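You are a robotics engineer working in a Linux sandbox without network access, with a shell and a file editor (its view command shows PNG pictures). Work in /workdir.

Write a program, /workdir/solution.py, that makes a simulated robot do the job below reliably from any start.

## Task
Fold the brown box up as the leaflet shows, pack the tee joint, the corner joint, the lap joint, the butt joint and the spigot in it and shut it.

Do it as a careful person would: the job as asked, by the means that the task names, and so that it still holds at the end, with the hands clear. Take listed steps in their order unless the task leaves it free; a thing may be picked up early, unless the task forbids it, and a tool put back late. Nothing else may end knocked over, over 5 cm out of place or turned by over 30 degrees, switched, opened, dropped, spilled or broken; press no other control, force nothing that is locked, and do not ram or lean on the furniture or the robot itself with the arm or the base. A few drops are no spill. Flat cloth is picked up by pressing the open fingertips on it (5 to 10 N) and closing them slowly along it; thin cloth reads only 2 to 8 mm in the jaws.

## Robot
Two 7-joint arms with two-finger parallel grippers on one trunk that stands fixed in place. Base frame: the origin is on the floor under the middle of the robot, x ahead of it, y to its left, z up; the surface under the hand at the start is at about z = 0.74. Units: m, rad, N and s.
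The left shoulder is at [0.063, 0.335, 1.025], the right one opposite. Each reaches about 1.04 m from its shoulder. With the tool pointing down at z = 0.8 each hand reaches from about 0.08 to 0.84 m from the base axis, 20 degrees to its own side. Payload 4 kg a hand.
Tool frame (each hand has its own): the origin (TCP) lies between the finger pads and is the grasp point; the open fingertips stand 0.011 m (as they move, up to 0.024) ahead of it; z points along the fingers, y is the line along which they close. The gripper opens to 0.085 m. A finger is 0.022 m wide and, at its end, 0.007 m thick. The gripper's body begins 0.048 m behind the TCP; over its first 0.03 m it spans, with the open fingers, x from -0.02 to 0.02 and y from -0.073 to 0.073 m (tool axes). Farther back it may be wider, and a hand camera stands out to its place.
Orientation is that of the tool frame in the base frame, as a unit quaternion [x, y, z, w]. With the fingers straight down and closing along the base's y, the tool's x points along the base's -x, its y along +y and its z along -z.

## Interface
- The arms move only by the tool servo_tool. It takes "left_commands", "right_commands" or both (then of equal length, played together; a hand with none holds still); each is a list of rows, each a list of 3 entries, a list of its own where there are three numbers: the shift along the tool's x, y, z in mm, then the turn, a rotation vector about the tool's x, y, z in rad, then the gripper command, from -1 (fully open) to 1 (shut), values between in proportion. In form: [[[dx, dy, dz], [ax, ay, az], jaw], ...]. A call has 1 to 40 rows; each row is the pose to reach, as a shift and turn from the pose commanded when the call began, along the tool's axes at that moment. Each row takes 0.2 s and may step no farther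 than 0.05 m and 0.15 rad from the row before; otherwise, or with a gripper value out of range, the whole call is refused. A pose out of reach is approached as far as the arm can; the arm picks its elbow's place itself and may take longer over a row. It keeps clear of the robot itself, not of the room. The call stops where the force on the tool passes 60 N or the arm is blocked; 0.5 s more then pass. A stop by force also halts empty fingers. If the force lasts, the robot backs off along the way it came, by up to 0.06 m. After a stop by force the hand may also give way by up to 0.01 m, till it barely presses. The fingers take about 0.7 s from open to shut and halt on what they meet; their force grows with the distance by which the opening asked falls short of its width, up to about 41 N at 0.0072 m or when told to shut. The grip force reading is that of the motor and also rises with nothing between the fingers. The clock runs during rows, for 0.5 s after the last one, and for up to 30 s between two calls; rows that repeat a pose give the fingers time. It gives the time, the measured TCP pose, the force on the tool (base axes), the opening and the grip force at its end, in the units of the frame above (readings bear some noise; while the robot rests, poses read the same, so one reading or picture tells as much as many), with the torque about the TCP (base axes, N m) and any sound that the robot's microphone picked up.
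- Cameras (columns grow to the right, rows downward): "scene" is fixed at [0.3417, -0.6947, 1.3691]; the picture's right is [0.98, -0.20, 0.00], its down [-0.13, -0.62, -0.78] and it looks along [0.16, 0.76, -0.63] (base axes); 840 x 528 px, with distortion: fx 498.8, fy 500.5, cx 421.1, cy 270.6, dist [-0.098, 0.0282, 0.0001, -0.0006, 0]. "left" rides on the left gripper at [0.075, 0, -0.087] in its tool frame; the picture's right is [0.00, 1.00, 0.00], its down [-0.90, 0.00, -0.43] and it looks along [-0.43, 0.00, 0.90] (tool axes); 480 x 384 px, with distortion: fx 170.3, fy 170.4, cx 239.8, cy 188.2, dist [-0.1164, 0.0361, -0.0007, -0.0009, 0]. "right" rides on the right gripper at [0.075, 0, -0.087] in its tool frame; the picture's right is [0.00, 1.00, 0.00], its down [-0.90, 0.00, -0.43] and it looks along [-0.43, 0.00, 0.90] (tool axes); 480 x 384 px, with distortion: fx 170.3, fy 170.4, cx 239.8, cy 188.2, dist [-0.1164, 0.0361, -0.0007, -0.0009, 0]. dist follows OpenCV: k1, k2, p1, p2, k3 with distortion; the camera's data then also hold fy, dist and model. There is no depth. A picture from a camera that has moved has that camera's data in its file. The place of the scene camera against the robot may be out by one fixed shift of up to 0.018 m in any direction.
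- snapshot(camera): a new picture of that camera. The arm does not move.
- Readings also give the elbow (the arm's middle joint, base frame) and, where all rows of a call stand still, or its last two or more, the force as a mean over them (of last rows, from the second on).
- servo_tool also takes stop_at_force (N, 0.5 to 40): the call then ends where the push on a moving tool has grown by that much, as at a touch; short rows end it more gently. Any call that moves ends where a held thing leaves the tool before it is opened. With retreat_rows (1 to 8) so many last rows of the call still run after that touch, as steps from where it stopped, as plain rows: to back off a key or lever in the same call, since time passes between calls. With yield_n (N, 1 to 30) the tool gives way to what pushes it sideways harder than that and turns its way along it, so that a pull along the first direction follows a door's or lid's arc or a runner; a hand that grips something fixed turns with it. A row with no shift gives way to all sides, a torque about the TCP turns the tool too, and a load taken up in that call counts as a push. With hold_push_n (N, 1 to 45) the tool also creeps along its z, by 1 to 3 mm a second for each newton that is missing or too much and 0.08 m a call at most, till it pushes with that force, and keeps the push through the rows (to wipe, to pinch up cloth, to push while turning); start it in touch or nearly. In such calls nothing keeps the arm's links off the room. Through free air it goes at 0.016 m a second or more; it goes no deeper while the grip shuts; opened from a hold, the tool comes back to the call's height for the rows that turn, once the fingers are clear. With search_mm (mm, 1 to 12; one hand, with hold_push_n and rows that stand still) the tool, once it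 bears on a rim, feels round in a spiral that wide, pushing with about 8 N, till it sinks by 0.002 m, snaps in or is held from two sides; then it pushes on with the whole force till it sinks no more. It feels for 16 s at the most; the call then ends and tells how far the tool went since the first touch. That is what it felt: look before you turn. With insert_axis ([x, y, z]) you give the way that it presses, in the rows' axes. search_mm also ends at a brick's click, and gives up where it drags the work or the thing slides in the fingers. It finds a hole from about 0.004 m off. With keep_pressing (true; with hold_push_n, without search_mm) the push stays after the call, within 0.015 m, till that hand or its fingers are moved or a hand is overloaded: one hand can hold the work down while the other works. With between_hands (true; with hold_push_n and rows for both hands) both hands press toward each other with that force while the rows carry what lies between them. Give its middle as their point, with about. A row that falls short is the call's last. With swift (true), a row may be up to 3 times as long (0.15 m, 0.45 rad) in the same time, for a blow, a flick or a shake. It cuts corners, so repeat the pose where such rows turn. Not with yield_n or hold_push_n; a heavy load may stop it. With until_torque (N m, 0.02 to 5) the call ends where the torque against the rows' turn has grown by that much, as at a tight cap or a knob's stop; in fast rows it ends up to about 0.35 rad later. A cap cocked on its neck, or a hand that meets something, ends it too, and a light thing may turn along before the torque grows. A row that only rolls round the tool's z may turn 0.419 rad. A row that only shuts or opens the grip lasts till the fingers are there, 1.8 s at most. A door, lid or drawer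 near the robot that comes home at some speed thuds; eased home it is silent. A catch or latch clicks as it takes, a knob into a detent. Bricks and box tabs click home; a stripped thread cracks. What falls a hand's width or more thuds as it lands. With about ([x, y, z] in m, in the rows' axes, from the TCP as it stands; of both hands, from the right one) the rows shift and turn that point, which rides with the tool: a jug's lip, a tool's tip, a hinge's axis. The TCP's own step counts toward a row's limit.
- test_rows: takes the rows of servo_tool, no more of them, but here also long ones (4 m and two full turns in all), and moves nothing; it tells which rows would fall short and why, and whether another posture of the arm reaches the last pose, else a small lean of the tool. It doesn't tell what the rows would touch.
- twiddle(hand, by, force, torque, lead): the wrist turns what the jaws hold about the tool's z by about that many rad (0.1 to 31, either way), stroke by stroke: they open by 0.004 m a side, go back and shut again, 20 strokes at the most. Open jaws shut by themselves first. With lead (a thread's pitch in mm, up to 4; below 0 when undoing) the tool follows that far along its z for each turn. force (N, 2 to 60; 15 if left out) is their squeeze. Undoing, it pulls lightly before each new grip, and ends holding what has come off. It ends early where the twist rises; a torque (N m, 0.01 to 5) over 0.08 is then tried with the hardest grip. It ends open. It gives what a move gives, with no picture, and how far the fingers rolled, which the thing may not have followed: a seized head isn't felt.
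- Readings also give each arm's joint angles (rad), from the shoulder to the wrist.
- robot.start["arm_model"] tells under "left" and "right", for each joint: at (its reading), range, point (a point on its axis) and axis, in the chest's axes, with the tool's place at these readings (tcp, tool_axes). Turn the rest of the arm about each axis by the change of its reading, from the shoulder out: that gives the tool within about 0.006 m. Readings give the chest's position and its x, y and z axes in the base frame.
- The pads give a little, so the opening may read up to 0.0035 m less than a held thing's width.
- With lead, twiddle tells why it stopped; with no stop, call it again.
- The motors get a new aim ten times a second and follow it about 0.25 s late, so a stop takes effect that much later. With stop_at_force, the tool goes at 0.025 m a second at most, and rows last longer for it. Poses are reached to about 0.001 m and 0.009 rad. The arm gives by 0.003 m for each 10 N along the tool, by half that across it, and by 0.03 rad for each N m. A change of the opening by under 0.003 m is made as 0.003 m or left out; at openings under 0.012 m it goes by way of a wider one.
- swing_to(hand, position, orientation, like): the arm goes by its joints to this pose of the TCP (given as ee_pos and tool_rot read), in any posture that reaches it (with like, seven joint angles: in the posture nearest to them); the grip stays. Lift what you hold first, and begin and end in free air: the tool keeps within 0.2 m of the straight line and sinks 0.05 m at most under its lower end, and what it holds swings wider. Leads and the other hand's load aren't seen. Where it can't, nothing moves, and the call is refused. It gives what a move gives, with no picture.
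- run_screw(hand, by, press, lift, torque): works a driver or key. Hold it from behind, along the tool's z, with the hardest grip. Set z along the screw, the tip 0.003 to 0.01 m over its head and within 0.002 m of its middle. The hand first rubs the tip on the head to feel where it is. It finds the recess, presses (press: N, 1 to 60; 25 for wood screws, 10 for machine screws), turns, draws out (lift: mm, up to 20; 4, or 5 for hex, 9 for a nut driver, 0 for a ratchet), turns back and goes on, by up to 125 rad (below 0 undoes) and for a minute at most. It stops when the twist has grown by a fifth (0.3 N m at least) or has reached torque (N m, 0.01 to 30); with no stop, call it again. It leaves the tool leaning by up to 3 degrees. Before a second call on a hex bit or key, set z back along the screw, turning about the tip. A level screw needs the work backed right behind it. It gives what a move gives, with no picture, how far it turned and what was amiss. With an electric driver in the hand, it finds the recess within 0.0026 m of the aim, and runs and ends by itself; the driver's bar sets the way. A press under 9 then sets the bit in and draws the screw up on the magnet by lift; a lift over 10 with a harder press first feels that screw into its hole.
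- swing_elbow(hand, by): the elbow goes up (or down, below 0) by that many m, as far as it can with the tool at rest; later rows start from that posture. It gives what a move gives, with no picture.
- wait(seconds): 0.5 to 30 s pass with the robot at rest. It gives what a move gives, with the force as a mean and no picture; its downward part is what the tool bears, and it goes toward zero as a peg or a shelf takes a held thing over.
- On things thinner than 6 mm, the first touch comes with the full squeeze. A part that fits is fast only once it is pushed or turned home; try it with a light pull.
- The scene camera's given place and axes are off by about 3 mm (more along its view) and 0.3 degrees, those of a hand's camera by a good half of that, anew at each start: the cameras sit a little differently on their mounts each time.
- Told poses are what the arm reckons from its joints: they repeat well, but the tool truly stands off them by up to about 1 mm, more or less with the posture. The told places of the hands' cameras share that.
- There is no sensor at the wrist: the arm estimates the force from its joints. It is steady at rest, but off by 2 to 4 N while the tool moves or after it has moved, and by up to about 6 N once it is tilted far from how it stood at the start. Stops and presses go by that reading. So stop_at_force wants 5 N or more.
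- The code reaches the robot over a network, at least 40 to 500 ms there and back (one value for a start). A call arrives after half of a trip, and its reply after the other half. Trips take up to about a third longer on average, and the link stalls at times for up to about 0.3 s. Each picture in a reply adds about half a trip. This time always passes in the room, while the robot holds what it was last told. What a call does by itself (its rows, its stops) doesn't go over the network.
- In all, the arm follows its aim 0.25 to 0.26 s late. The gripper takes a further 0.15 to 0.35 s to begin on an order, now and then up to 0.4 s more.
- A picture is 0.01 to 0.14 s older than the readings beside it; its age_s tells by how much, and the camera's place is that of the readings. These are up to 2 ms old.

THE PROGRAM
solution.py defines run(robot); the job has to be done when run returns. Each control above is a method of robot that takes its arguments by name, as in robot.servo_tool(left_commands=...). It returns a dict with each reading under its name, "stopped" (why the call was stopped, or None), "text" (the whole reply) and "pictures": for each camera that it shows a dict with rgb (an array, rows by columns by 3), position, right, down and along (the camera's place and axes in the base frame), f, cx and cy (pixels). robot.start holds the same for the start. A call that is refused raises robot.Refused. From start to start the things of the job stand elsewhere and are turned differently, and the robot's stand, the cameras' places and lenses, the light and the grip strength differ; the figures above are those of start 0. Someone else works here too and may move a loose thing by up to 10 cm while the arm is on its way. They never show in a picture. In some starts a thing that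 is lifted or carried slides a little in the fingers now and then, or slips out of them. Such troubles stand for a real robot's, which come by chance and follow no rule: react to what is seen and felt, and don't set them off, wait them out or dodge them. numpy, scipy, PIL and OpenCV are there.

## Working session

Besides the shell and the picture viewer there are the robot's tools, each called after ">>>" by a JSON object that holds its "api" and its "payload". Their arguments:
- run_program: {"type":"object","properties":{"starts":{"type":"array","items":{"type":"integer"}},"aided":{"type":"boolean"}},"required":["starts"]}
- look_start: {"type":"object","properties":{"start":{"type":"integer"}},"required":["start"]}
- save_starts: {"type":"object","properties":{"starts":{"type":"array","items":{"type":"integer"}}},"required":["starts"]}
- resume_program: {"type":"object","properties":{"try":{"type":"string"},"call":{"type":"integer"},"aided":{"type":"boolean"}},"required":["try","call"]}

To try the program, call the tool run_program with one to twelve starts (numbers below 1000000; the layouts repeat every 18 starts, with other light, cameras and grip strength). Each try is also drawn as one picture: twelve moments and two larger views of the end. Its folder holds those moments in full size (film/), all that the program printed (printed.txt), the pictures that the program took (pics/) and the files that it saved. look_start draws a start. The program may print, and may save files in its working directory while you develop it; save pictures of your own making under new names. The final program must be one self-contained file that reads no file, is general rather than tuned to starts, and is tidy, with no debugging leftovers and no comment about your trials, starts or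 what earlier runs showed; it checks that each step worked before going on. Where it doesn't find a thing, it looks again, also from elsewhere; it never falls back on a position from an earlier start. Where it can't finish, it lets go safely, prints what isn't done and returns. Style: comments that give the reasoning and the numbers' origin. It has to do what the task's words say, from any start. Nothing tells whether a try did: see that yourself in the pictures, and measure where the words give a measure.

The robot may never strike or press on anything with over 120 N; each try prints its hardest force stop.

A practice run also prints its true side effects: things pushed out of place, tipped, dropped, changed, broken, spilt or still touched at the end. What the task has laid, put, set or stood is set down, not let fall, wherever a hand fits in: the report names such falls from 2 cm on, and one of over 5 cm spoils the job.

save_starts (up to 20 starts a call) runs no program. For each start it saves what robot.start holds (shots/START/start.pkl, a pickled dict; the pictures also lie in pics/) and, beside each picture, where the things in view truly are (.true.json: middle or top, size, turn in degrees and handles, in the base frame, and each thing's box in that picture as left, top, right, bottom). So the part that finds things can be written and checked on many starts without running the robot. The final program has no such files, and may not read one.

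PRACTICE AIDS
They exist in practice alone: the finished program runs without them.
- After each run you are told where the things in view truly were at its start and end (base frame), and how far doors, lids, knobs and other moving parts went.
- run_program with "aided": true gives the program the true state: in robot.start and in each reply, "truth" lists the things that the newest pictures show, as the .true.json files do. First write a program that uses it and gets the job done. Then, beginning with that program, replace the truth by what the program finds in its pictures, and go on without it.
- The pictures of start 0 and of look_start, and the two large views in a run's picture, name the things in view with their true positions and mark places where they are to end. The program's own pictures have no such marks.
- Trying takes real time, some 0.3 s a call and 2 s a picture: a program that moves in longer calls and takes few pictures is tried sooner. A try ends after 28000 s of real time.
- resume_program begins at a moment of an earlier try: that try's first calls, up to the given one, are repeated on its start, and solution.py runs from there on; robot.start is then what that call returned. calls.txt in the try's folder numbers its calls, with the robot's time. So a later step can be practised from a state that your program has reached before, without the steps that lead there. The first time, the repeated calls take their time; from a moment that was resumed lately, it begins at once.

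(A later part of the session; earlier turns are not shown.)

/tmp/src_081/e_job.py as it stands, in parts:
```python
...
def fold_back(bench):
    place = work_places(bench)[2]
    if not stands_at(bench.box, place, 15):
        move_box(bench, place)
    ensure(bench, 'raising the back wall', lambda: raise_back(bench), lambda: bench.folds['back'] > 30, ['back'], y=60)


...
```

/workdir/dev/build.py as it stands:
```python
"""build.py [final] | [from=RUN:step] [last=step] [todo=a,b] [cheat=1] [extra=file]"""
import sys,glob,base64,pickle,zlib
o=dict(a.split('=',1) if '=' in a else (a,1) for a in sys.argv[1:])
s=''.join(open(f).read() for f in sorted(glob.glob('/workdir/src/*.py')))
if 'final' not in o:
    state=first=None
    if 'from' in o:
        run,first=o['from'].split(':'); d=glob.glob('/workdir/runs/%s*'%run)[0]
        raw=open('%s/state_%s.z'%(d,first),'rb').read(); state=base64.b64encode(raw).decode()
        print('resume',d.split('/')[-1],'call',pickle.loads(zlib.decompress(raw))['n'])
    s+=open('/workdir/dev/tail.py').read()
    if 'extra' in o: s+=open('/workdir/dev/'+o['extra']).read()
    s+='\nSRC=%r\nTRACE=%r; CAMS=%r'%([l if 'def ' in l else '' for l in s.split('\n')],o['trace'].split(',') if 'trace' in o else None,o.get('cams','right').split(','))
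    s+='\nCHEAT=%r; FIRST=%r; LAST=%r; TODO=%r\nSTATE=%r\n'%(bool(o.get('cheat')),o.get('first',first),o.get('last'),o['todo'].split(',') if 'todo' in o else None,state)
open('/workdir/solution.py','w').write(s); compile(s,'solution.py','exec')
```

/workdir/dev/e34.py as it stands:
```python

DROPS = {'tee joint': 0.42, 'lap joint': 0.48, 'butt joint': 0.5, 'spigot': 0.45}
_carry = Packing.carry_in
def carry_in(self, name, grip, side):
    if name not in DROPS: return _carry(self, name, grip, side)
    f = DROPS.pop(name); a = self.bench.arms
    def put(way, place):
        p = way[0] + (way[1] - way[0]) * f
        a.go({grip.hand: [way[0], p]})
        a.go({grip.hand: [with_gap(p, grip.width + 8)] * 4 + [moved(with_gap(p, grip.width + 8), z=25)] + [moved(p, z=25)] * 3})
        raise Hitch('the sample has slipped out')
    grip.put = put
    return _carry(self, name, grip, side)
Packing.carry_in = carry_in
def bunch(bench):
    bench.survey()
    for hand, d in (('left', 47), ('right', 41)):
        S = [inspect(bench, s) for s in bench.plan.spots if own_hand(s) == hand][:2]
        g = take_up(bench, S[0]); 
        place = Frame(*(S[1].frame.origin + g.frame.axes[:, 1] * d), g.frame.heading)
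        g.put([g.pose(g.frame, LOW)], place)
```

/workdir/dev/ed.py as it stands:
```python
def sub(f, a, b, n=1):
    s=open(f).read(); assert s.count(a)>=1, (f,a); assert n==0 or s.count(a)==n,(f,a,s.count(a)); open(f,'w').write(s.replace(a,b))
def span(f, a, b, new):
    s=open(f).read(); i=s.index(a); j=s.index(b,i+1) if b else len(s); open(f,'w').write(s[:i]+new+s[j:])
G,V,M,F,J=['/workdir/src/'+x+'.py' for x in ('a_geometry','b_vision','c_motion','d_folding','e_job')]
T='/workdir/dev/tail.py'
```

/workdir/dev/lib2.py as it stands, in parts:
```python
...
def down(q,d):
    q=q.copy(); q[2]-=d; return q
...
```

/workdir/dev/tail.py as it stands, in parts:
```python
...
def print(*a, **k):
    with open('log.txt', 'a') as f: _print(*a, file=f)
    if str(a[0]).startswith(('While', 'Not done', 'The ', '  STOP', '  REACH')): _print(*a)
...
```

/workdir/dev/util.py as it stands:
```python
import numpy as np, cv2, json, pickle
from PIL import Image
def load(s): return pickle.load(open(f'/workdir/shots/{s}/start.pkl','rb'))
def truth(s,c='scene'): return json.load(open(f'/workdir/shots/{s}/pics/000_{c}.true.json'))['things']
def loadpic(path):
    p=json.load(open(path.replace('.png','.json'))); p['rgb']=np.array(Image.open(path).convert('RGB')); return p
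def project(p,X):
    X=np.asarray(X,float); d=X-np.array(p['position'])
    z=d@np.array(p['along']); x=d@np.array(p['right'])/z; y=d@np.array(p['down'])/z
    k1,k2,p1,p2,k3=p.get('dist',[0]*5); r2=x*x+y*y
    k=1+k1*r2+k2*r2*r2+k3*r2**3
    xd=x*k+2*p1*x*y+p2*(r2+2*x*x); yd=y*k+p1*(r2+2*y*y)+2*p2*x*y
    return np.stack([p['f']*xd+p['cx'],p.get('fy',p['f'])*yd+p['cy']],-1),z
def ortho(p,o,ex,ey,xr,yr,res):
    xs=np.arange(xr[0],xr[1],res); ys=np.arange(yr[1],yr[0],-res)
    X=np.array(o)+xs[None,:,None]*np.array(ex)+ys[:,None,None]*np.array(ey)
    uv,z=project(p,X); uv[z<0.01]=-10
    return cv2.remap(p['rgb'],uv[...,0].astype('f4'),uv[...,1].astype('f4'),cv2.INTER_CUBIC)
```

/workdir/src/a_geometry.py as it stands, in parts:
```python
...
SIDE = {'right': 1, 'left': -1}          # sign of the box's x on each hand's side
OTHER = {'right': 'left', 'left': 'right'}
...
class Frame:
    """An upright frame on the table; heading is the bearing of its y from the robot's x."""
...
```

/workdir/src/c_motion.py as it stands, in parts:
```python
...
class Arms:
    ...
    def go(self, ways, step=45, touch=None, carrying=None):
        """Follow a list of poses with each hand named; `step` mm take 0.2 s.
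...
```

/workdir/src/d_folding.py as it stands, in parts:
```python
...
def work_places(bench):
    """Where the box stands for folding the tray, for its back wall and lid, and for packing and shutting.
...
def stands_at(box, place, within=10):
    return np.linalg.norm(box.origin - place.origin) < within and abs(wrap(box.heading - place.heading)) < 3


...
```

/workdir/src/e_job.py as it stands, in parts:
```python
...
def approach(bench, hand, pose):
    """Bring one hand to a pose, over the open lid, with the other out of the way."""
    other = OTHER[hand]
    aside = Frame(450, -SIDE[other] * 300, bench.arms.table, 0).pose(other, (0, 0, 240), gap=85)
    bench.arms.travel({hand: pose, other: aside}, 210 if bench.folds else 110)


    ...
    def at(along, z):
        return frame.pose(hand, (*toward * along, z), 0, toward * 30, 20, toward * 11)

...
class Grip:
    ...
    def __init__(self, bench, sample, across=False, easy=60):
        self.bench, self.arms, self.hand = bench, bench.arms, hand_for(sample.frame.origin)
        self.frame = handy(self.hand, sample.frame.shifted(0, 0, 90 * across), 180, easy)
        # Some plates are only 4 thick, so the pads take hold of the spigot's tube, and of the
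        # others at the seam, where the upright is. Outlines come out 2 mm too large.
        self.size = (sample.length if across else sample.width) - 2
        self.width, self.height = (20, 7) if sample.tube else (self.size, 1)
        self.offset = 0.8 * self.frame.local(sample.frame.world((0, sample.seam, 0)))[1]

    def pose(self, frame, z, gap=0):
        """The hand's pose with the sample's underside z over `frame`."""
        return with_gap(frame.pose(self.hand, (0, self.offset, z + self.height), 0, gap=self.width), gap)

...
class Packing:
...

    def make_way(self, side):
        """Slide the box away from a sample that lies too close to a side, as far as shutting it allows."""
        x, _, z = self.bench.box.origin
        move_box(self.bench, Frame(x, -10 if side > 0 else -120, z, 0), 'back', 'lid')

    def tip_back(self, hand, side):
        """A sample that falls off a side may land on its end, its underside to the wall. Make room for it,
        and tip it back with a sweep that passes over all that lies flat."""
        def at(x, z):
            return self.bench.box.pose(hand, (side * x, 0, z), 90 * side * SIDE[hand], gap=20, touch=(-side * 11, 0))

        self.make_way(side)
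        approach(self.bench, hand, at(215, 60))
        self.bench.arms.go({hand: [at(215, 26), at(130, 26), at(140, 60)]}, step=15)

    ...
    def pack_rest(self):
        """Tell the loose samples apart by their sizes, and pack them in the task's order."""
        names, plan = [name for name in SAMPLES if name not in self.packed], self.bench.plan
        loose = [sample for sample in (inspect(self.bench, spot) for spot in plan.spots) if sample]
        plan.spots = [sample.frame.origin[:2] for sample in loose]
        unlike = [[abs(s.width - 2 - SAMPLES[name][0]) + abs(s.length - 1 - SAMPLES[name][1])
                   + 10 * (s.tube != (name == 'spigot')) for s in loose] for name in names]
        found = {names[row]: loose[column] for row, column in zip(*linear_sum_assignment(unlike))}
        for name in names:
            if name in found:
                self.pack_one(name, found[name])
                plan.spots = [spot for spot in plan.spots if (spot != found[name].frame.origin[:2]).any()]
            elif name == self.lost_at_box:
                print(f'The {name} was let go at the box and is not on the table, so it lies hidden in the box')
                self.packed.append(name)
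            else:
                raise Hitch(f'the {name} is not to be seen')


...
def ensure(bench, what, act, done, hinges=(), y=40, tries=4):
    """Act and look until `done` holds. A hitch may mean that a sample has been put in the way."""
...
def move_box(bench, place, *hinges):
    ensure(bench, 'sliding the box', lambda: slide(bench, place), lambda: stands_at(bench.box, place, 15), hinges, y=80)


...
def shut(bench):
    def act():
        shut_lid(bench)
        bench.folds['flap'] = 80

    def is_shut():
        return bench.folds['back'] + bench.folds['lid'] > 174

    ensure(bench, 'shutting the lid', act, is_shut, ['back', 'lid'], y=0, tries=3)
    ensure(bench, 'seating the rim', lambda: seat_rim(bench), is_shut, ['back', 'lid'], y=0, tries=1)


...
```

```bash
cd /workdir; cat > /tmp/e.py <<'EOF'
exec(open('/workdir/dev/ed.py').read())
span(J,'    def make_way(self, side):','    def tip_back(','''    def make_way(self, side):
        """Slide the box away from a sample that lies too close to a side, as far as both hands reach into it."""
        x, y, z = self.bench.box.origin
        move_box(self.bench, Frame(x, np.clip(y + side * 55, -170, 50), z, 0), 'back', 'lid')

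''')
sub(J,'''    ensure(bench, 'shutting the lid', act''','''    place = work_places(bench)[2]
    if not stands_at(bench.box, place, 60):     # it has made way for samples, and the lid is at the hands' limit
        move_box(bench, place, 'back', 'lid')
    ensure(bench, 'shutting the lid', act''')
sub(J,"print(f'The {name} was let go at the box and is not on the table, so it lies hidden in the box')",
"print(f'The {name} left the hand at the box and is not on the table; it is taken to be in the box')")
sub(J,'''        # others at the seam, where the upright is. Outlines come out 2 mm too large.
''','''        # others at the seam, where the upright is. The jaws still open for the whole `size`,
        # as a fallen spigot may lie upside down. Outlines come out 2 mm too large.
''')
sub(J,"""        self.bench.arms.go({hand: [at(215, 26), at(130, 26), at(140, 60)]}, step=15)""","""        self.bench.arms.go({hand: [at(215, 26), at(128, 26), at(138, 60)]}, step=15)""")
EOF
python3 /tmp/e.py; awk 'length>120{print FILENAME": "FNR": "length}' src/*.py; sed -n 1,400p src/e_job.py | sed -n '/^class Packing/,/^# The job/p'; sed -i "s/^DROPS = .*/DROPS = {'tee joint': 0.5, 'corner joint': 0.45, 'lap joint': 0.7}/" dev/e34.py; python3 dev/build.py from=089_start224:pack_all extra=e34.py
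```

```text
class Packing:
    """Puts the samples into the open box and keeps track of what is in it."""

    HALF = 130      # of the picture of the box's floor, which takes in the sides

    def __init__(self, bench):
        self.bench, self.packed = bench, []
        self.contents = np.zeros((2 * self.HALF + 1,) * 2, np.uint8)
        self.lost_at_box = None

    def floor(self):
        return Frame(*self.bench.box.world((0, 0, CARD)), self.bench.box.heading)

    def place(self, name, hand):
        """The camera rides toward the robot, clear of the lid; by the side, the fingers must close along it."""
        return self.floor().shifted(*SAMPLES[name][2], SIDE[hand] * (90 if name == 'spigot' else 180))

    def newcomer(self, hand):
        """The sample in the box that has not been there before, if there is one, and its mask."""
        approach(self.bench, hand, self.floor().pose(hand, (0, 70, 90), -180, gap=85))
        self.bench.arms.wait(0.5)
        return Patch(self.bench.picture(hand), self.floor(), self.HALF).in_box(self.contents)

    def make_way(self, side):
        """Slide the box away from a sample that lies too close to a side, as far as both hands reach into it."""
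        x, y, z = self.bench.box.origin
        move_box(self.bench, Frame(x, np.clip(y + side * 55, -170, 50), z, 0), 'back', 'lid')

    def tip_back(self, hand, side):
        """A sample that falls off a side may land on its end, its underside to the wall. Make room for it,
        and tip it back with a sweep that passes over all that lies flat."""
        def at(x, z):
            return self.bench.box.pose(hand, (side * x, 0, z), 90 * side * SIDE[hand], gap=20, touch=(-side * 11, 0))

        self.make_way(side)
        approach(self.bench, hand, at(215, 60))
        self.bench.arms.go({hand: [at(215, 26), at(128, 26), at(138, 60)]}, step=15)

    def carry_in(self, name, grip, side):
        """Carry a sample to the middle of the box's side, lift it just over the wall and set it in its place.

        It is never higher than it has to be, lest it slip and fall far. Set on the table
        beside the wall, it shows how low it hangs.
        """
        box, place = self.bench.box, self.place(name, grip.hand)
        gate = Frame(*box.shifted(side * 165, 0).origin, place.heading)
        entry = Frame(*self.floor().shifted(side * 50, 0).origin, place.heading)
        over = CARD / 2 + WALL + 4 + grip.touch_down(grip.way_to(gate), gate)
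        grip.put([grip.pose(gate, over), grip.pose(entry, over - CARD), grip.pose(entry, LOW)], place)

    def set_right(self, name, fallen):
        """Take up a sample that has fallen into the box, if the fingers have room, and set it in its place.
        The hand stands square to the walls, 20 mm from them at least, and its jaws square the sample."""
        floor = self.floor()
        x, y, _ = floor.local(fallen.frame.origin)
        sizes = abs(turn(z=fallen.frame.heading - floor.heading)[:2, :2]) @ (fallen.width, fallen.length)
        grip = choose_grip(self.bench, Sample(floor.shifted(np.clip(x, -82, 82), y), *sizes, 0, False), 10)
        if grip:
            place = self.place(name, grip.hand)
            approach(self.bench, grip.hand, grip.pose(grip.frame, 55, grip.size + 10))
            grip.take(10)
            middle = [Frame(*floor.origin, frame.heading) for frame in (grip.frame, place)]     # room to turn
            grip.put([grip.pose(frame, LOW) for frame in (grip.frame, *middle)], place)

    def pack_one(self, name, sample):
        bench = self.bench
        side = np.sign(bench.box.local(sample.frame.origin)[0])
        if not choose_grip(bench, sample, 20):
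            self.make_way(side)
        grip = take_up(bench, sample)
        went_well = attempt(bench, f'packing the {name}', lambda: self.carry_in(name, grip, side))
        at_box = (abs(bench.box.local(bench.arms.pose(grip.hand)[:3])[:2]) < (140, HALF_Y)).all()
        if not went_well:
            bench.look('back', 'lid', y=60)
        seen, mask = self.newcomer(grip.hand)
        if seen and not went_well:
            attempt(bench, f'setting the {name} right', lambda: self.set_right(name, seen))
            seen, mask = self.newcomer(grip.hand)
        if not seen:
            if at_box:
                self.lost_at_box = name
                self.tip_back(grip.hand, side)
            raise Hitch(f'the {name} is not to be seen in the box')
        self.contents |= mask
        self.packed.append(name)

    def pack_rest(self):
        """Tell the loose samples apart by their sizes, and pack them in the task's order."""
        names, plan = [name for name in SAMPLES if name not in self.packed], self.bench.plan
        loose = [sample for sample in (inspect(self.bench, spot) for spot in plan.spots) if sample]
        plan.spots = [sample.frame.origin[:2] for sample in loose]
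        unlike = [[abs(s.width - 2 - SAMPLES[name][0]) + abs(s.length - 1 - SAMPLES[name][1])
                   + 10 * (s.tube != (name == 'spigot')) for s in loose] for name in names]
        found = {names[row]: loose[column] for row, column in zip(*linear_sum_assignment(unlike))}
        for name in names:
            if name in found:
                self.pack_one(name, found[name])
                plan.spots = [spot for spot in plan.spots if (spot != found[name].frame.origin[:2]).any()]
            elif name == self.lost_at_box:
                print(f'The {name} left the hand at the box and is not on the table; it is taken to be in the box')
                self.packed.append(name)
            else:
                raise Hitch(f'the {name} is not to be seen')


# --------------------------------------------------------------------------------------
# The job
resume 089_start224 call 208
```

>>> {"api": "resume_program", "payload": {"try": "089_start224", "call": 208, "aided": true}}

```text
start 224: the program ran to its end; ended at 1086 s after 259 calls; force stops 0; side effects: lap joint was let fall 3 cm into its place; picture: runs/093_start224/film.png
truly, at the start (base frame, m): brown box middle [0.472, -0.032, 0.741], turned -119.0 degrees; tee joint middle [0.478, 0.214, 0.75], turned -78.0 degrees; brown box inside top [0.474, -0.033, 0.743], turned -119.0 degrees; corner joint middle [0.376, 0.202, 0.75], turned -99.0 degrees; lap joint middle [0.5, 0.308, 0.748], turned 108.0 degrees; butt joint middle [0.553, -0.269, 0.747], turned 73.0 degrees; spigot middle [0.436, -0.293, 0.75], turned -21.0 degrees; brown box right back ear middle [0.494, -0.188, 0.741], turned to 0.0 degrees (shut 90.0, open 0.0); brown box right lid wing middle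 [0.58, -0.226, 0.741], turned to 0.0 degrees (shut 90.0, open 0.0); brown box right side middle [0.411, -0.142, 0.741], turned to 0.0 degrees (shut 90.0, open 0.0); brown box left front ear middle [0.449, 0.125, 0.741], turned to -0.0 degrees (shut 90.0, open 0.0); brown box back wall middle [0.556, -0.079, 0.741], turned to -0.0 degrees (shut 90.0, open 0.0); brown box lid middle [0.635, -0.124, 0.741], turned to 0.0 degrees (shut 90.0, open 0.0); brown box left side middle [0.534, 0.077, 0.741], turned to 0.0 degrees (shut 90.0, open 0.0); brown box right front ear middle [0.326, -0.094, 0.741], turned to -0.0 degrees (shut 90.0, open 0.0); brown box lid flap middle [0.709, -0.166, 0.741], turned to 0.0 degrees (shut 90.0, open 0.0)
truly, at the end (base frame, m): brown box left lid wing middle [0.397, -0.02, 0.769], turned to 94.1 degrees (shut 90.0, open 0.0); brown box right side middle [0.394, -0.217, 0.766], turned to 91.4 degrees (shut 90.0, open 0.0); brown box left side middle [0.392, -0.015, 0.766], turned to 91.4 degrees (shut 90.0, open 0.0); brown box lid middle [0.4, -0.116, 0.787], turned to 94.8 degrees (shut 90.0, open 0.0); brown box wall top middle [0.325, -0.116, 0.79], turned to 86.3 degrees (shut 90.0, open 0.0); brown box back wall middle [0.466, -0.115, 0.766], turned to 87.5 degrees (shut 90.0, open 0.0); brown box inner wall middle [0.328, -0.116, 0.766], turned to 94.2 degrees (shut 90.0, open 0.0); brown box lid flap middle [0.333, -0.116, 0.764], turned to 83.3 degrees (shut 90.0, open 0.0); brown box front wall middle [0.321, -0.116, 0.766], turned to 89.5 degrees (shut 90.0, open 0.0)
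truly, parts that move: brown box right back ear turns from 90 (shut) to 0 (open) degrees: 0 at the start, 0 to 90.3 on the way, 89.5 at the end; brown box right lid wing turns from 90 (shut) to 0 (open) degrees: 0 at the start, 0 to 93.3 on the way, 93.1 at the end; brown box right side turns from 90 (shut) to 0 (open) degrees: 0 at the start, 0 to 91.4 on the way, 91.4 at the end; brown box left front ear turns from 90 (shut) to 0 (open) degrees: -0 at the start, -0 to -0 on the way, -0 at the end; brown box back wall turns from 90 (shut) to 0 (open) degrees: -0 at the start, -0 to 90.5 on the way, 87.5 at the end; brown box lid turns from 90 (shut) to 0 (open) degrees: 0 at the start, -0.5 to 94.8 on the way, 94.8 at the end; brown box left side turns from 90 (shut) to 0 (open) degrees: 0 at the start, 0 to 91.5 on the way, 91.4 at the end; brown box right front ear turns from 90 (shut) to 0 (open) degrees: -0 at the start, -0 to -0 on the way, -0 at the end
While packing the tee joint: the sample has slipped out
While packing: the tee joint is not to be seen in the box
While packing the corner joint: the sample has slipped out
While packing: the corner joint is not to be seen in the box
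While packing the lap joint: the sample has slipped out
  STOP 399 stopped in row 18 (right hand): the arm was blocked (hand on the other arm); the commanded pose is now the measured one
While setting the lap joint right: stopped in row 18 (right hand): the arm was blocked (hand on the other arm); the commanded pose is now the measured one
```

```bash
cd /workdir; cut -c1-120 runs/093_start224/log.txt
```

```text
== pack_all 208 real 0
survey 220 [390.9 -58.6 739.8] 0.0 limits 287.5 610.0 [380. 225.] [ 438. -290.] [479. 214.] [502. 310.] [ 537. -307.]
While packing the tee joint: the sample has slipped out
  moved 237-249 tee jo [478. 214.] [390.  51. 760.] 90
look 250 t=563 [392.5 -62.5] 0.4 back=42 lid=-2 n 345 1 | err [ 1.5 -0.5] 0.4  front=89 rim=88 back=40 flap=50 rs=91 rbe
look 262 t=593 [ 394.3 -117.8] 0.0 back=42 lid=-2 n 360 0 | err [ 1.3 -0.8] 0.0  front=89 rim=88 back=40 flap=50 rs=91 r
While packing: the tee joint is not to be seen in the box
  moved 262-268 tee jo [390.  51.] [390.  20. 750.] 
survey 278 [ 394.2 -117.1  739.8] -0.0 limits 290.0 615.0 [ 384. -232.] [380. 225.] [393.  21.] [ 438. -290.] [501. 310.
  moved 298-309 tee jo [390.  20.] [ 368. -147.  753.] 
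While packing the corner joint: the sample has slipped out
  moved 311-323 corner [378. 225.] [348.   5. 759.] 56
look 324 t=734 [ 394.1 -118.5] 0.1 back=42 lid=-1 n 349 0 | err [ 1.1 -1.5] 0.1  front=89 rim=86 inner=93 back=40 flap=5
  moved 327-335 tee jo [ 368. -147.] [ 370. -199.  753.] 
  moved 327-335 corner [348.   5.] [346.  -9. 750.] 
look 336 t=763 [ 396.2 -170.1] 0.3 back=42 lid=-2 n 349 0 | err [ 1.2 -1.1] 0.3  front=89 rim=86 inner=93 back=40 flap=5
While packing: the corner joint is not to be seen in the box
survey 352 [ 395.4 -169.   739.8] 0.3 limits 285.0 615.0 [349.  -9.] [ 436. -298.] [502. 311.] [ 538. -305.] [ 642. -427
  moved 369-380 corner [346.  -9.] [ 369. -139.  753.] 
While packing the lap joint: the sample has slipped out
  moved 382-394 lap jo [500. 308.] [395. -88. 763.] 90
look 395 t=896 [ 395.9 -170.1] 0.2 back=42 lid=-2 n 369 0 | err [ 0.9 -1.1] 0.2  front=89 rim=84 inner=95 back=40 flap=5
  STOP 399 stopped in row 18 (right hand): the arm was blocked (hand on the other arm); the commanded pose is now the me
While setting the lap joint right: stopped in row 18 (right hand): the arm was blocked (hand on the other arm); the comm
  aim off right [ 2.6 -1.7  0.4  0.5 -1.5 -0.   0. ]
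  aim off left [-1.6 -0.1 -1.5  1.2  1.   0.3  0. ]
  moved 404-412 tee jo [ 370. -199.] [ 367. -145.  753.] 
  moved 404-412 corner [ 369. -139.] [366. -85. 753.] 
  moved 404-412 lap jo [395. -88.] [391. -35. 763.] 90
look 413 t=940 [ 393.1 -116. ] 0.1 back=42 lid=-2 n 375 0 | err [ 2.1 -1. ] 0.1  front=89 rim=84 inner=95 back=40 flap=5
  hang 420 4.7 w 32.0
  moved 415-426 butt j [ 534. -307.] [ 425. -140.  750.] 
  moved 428-439 spigot [ 437. -296.] [ 415. -181.  753.] 
look 443 t=1007 [ 393.  -116.2] 0.1 back=42 lid=-2 n 367 0 | err [ 2.  -1.2] 0.1  front=90 rim=82 inner=97 back=40 flap=
== shut 443 real 660
  moved 443-460 tee jo [ 367. -145.] [ 363. -145.  753.] 
  moved 443-460 corner [366. -85.] [362. -86. 753.] 
  moved 443-460 lap jo [391. -34.] [387. -35. 763.] 90
  moved 443-460 butt j [ 425. -140.] [ 421. -140.  750.] 
  moved 443-460 spigot [ 415. -181.] [ 411. -181.  753.] 
look 461 t=1062 [ 387.2 -116.9] 0.2 back=87 lid=94 n 361 0 | err [ 0.2 -0.9] 0.2  front=90 rim=79 inner=100 back=40 lid=
  moved 461-466 tee jo [ 363. -145.] [ 369. -145.  753.] 
  moved 461-466 corner [362. -86.] [368. -86. 753.] 
  moved 461-466 lap jo [387. -35.] [393. -35. 763.] 90
  moved 461-466 butt j [ 421. -140.] [ 427. -140.  750.] 
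  moved 461-466 spigot [ 411. -181.] [ 417. -181.  753.] 
look 467 t=1086 [ 393.  -116.7] 0.4 back=87 lid=94 n 384 0 | err [ 0.  -0.7] -0.6  front=90 rim=86 inner=94 back=88 lid=
real 793
```

```bash
cd /workdir; cat > /tmp/e.py <<'EOF'
exec(open('/workdir/dev/ed.py').read())
sub(J,'''    other = OTHER[hand]
    aside = Frame(450, -SIDE[other] * 300, bench.arms.table, 0).pose(other, (0, 0, 240), gap=85)
''','''    other = OTHER[hand]
    out = max(300, 260 + SIDE[hand] * bench.box.origin[1])      # two hands with their cameras need some 200 mm
    aside = Frame(450, SIDE[hand] * out, bench.arms.table, 0).pose(other, (0, 0, 240), gap=85)
''')
EOF
python3 /tmp/e.py; python3 dev/mock.py 2>&1 | cut -c1-140 | tail -18; python3 dev/build.py final
```

```text
0 edge 281 far 804 moves 0 parked 0 t 686 226 {('lift', 'close'): 77, ('hold_down', 'close'): 82}
1 edge 331 far 841 moves 0 parked 0 t 756 252 {('lift', 'close'): 77, ('hold_down', 'close'): 82}
2 edge 211 far 718 moves 0 parked 0 t 697 226 {('lift', 'close'): 78}
3 edge 385 far 840 moves 0 parked 0 t 706 231 {('lift', 'close'): 77, ('hold_down', 'close'): 81}
4 edge 291 far 766 moves 0 parked 0 t 668 218 {('lift', 'close'): 77, ('hold_down', 'close'): 82}
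5 edge 318 far 827 moves 0 parked 0 t 678 226 {('lift', 'close'): 77, ('hold_down', 'close'): 82}
6 edge 216 far 739 moves 0 parked 0 t 697 226 {('lift', 'close'): 77}
7 edge 264 far 787 moves 0 parked 0 t 728 236 {('lift', 'close'): 77, ('hold_down', 'close'): 82}
8 edge 281 far 801 moves 0 parked 0 t 683 226 {('lift', 'close'): 77, ('hold_down', 'close'): 82}
9 edge 199 far 715 moves 0 parked 0 t 703 234 {('lift', 'close'): 78}
10 edge 207 far 718 moves 0 parked 0 t 685 226 {('lift', 'close'): 78}
11 edge 293 far 817 moves 0 parked 0 t 684 226 {('lift', 'close'): 77, ('hold_down', 'close'): 82}
12 edge 292 far 799 moves 0 parked 0 t 743 244 {('lift', 'close'): 77, ('hold_down', 'close'): 82}
13 edge 188 far 704 moves 0 parked 0 t 700 226 {('lift', 'close'): 78}
14 edge 332 far 777 moves 0 parked 0 t 702 223 {('lift', 'close'): 77, ('hold_down', 'close'): 82}
15 edge 219 far 718 moves 0 parked 0 t 685 226 {('lift', 'close'): 78}
16 edge 335 far 774 moves 0 parked 0 t 714 231 {('lift', 'close'): 77, ('hold_down', 'close'): 82}
17 edge 333 far 856 moves 0 parked 0 t 650 210 {('lift', 'close'): 77, ('hold_down', 'close'): 82}
```

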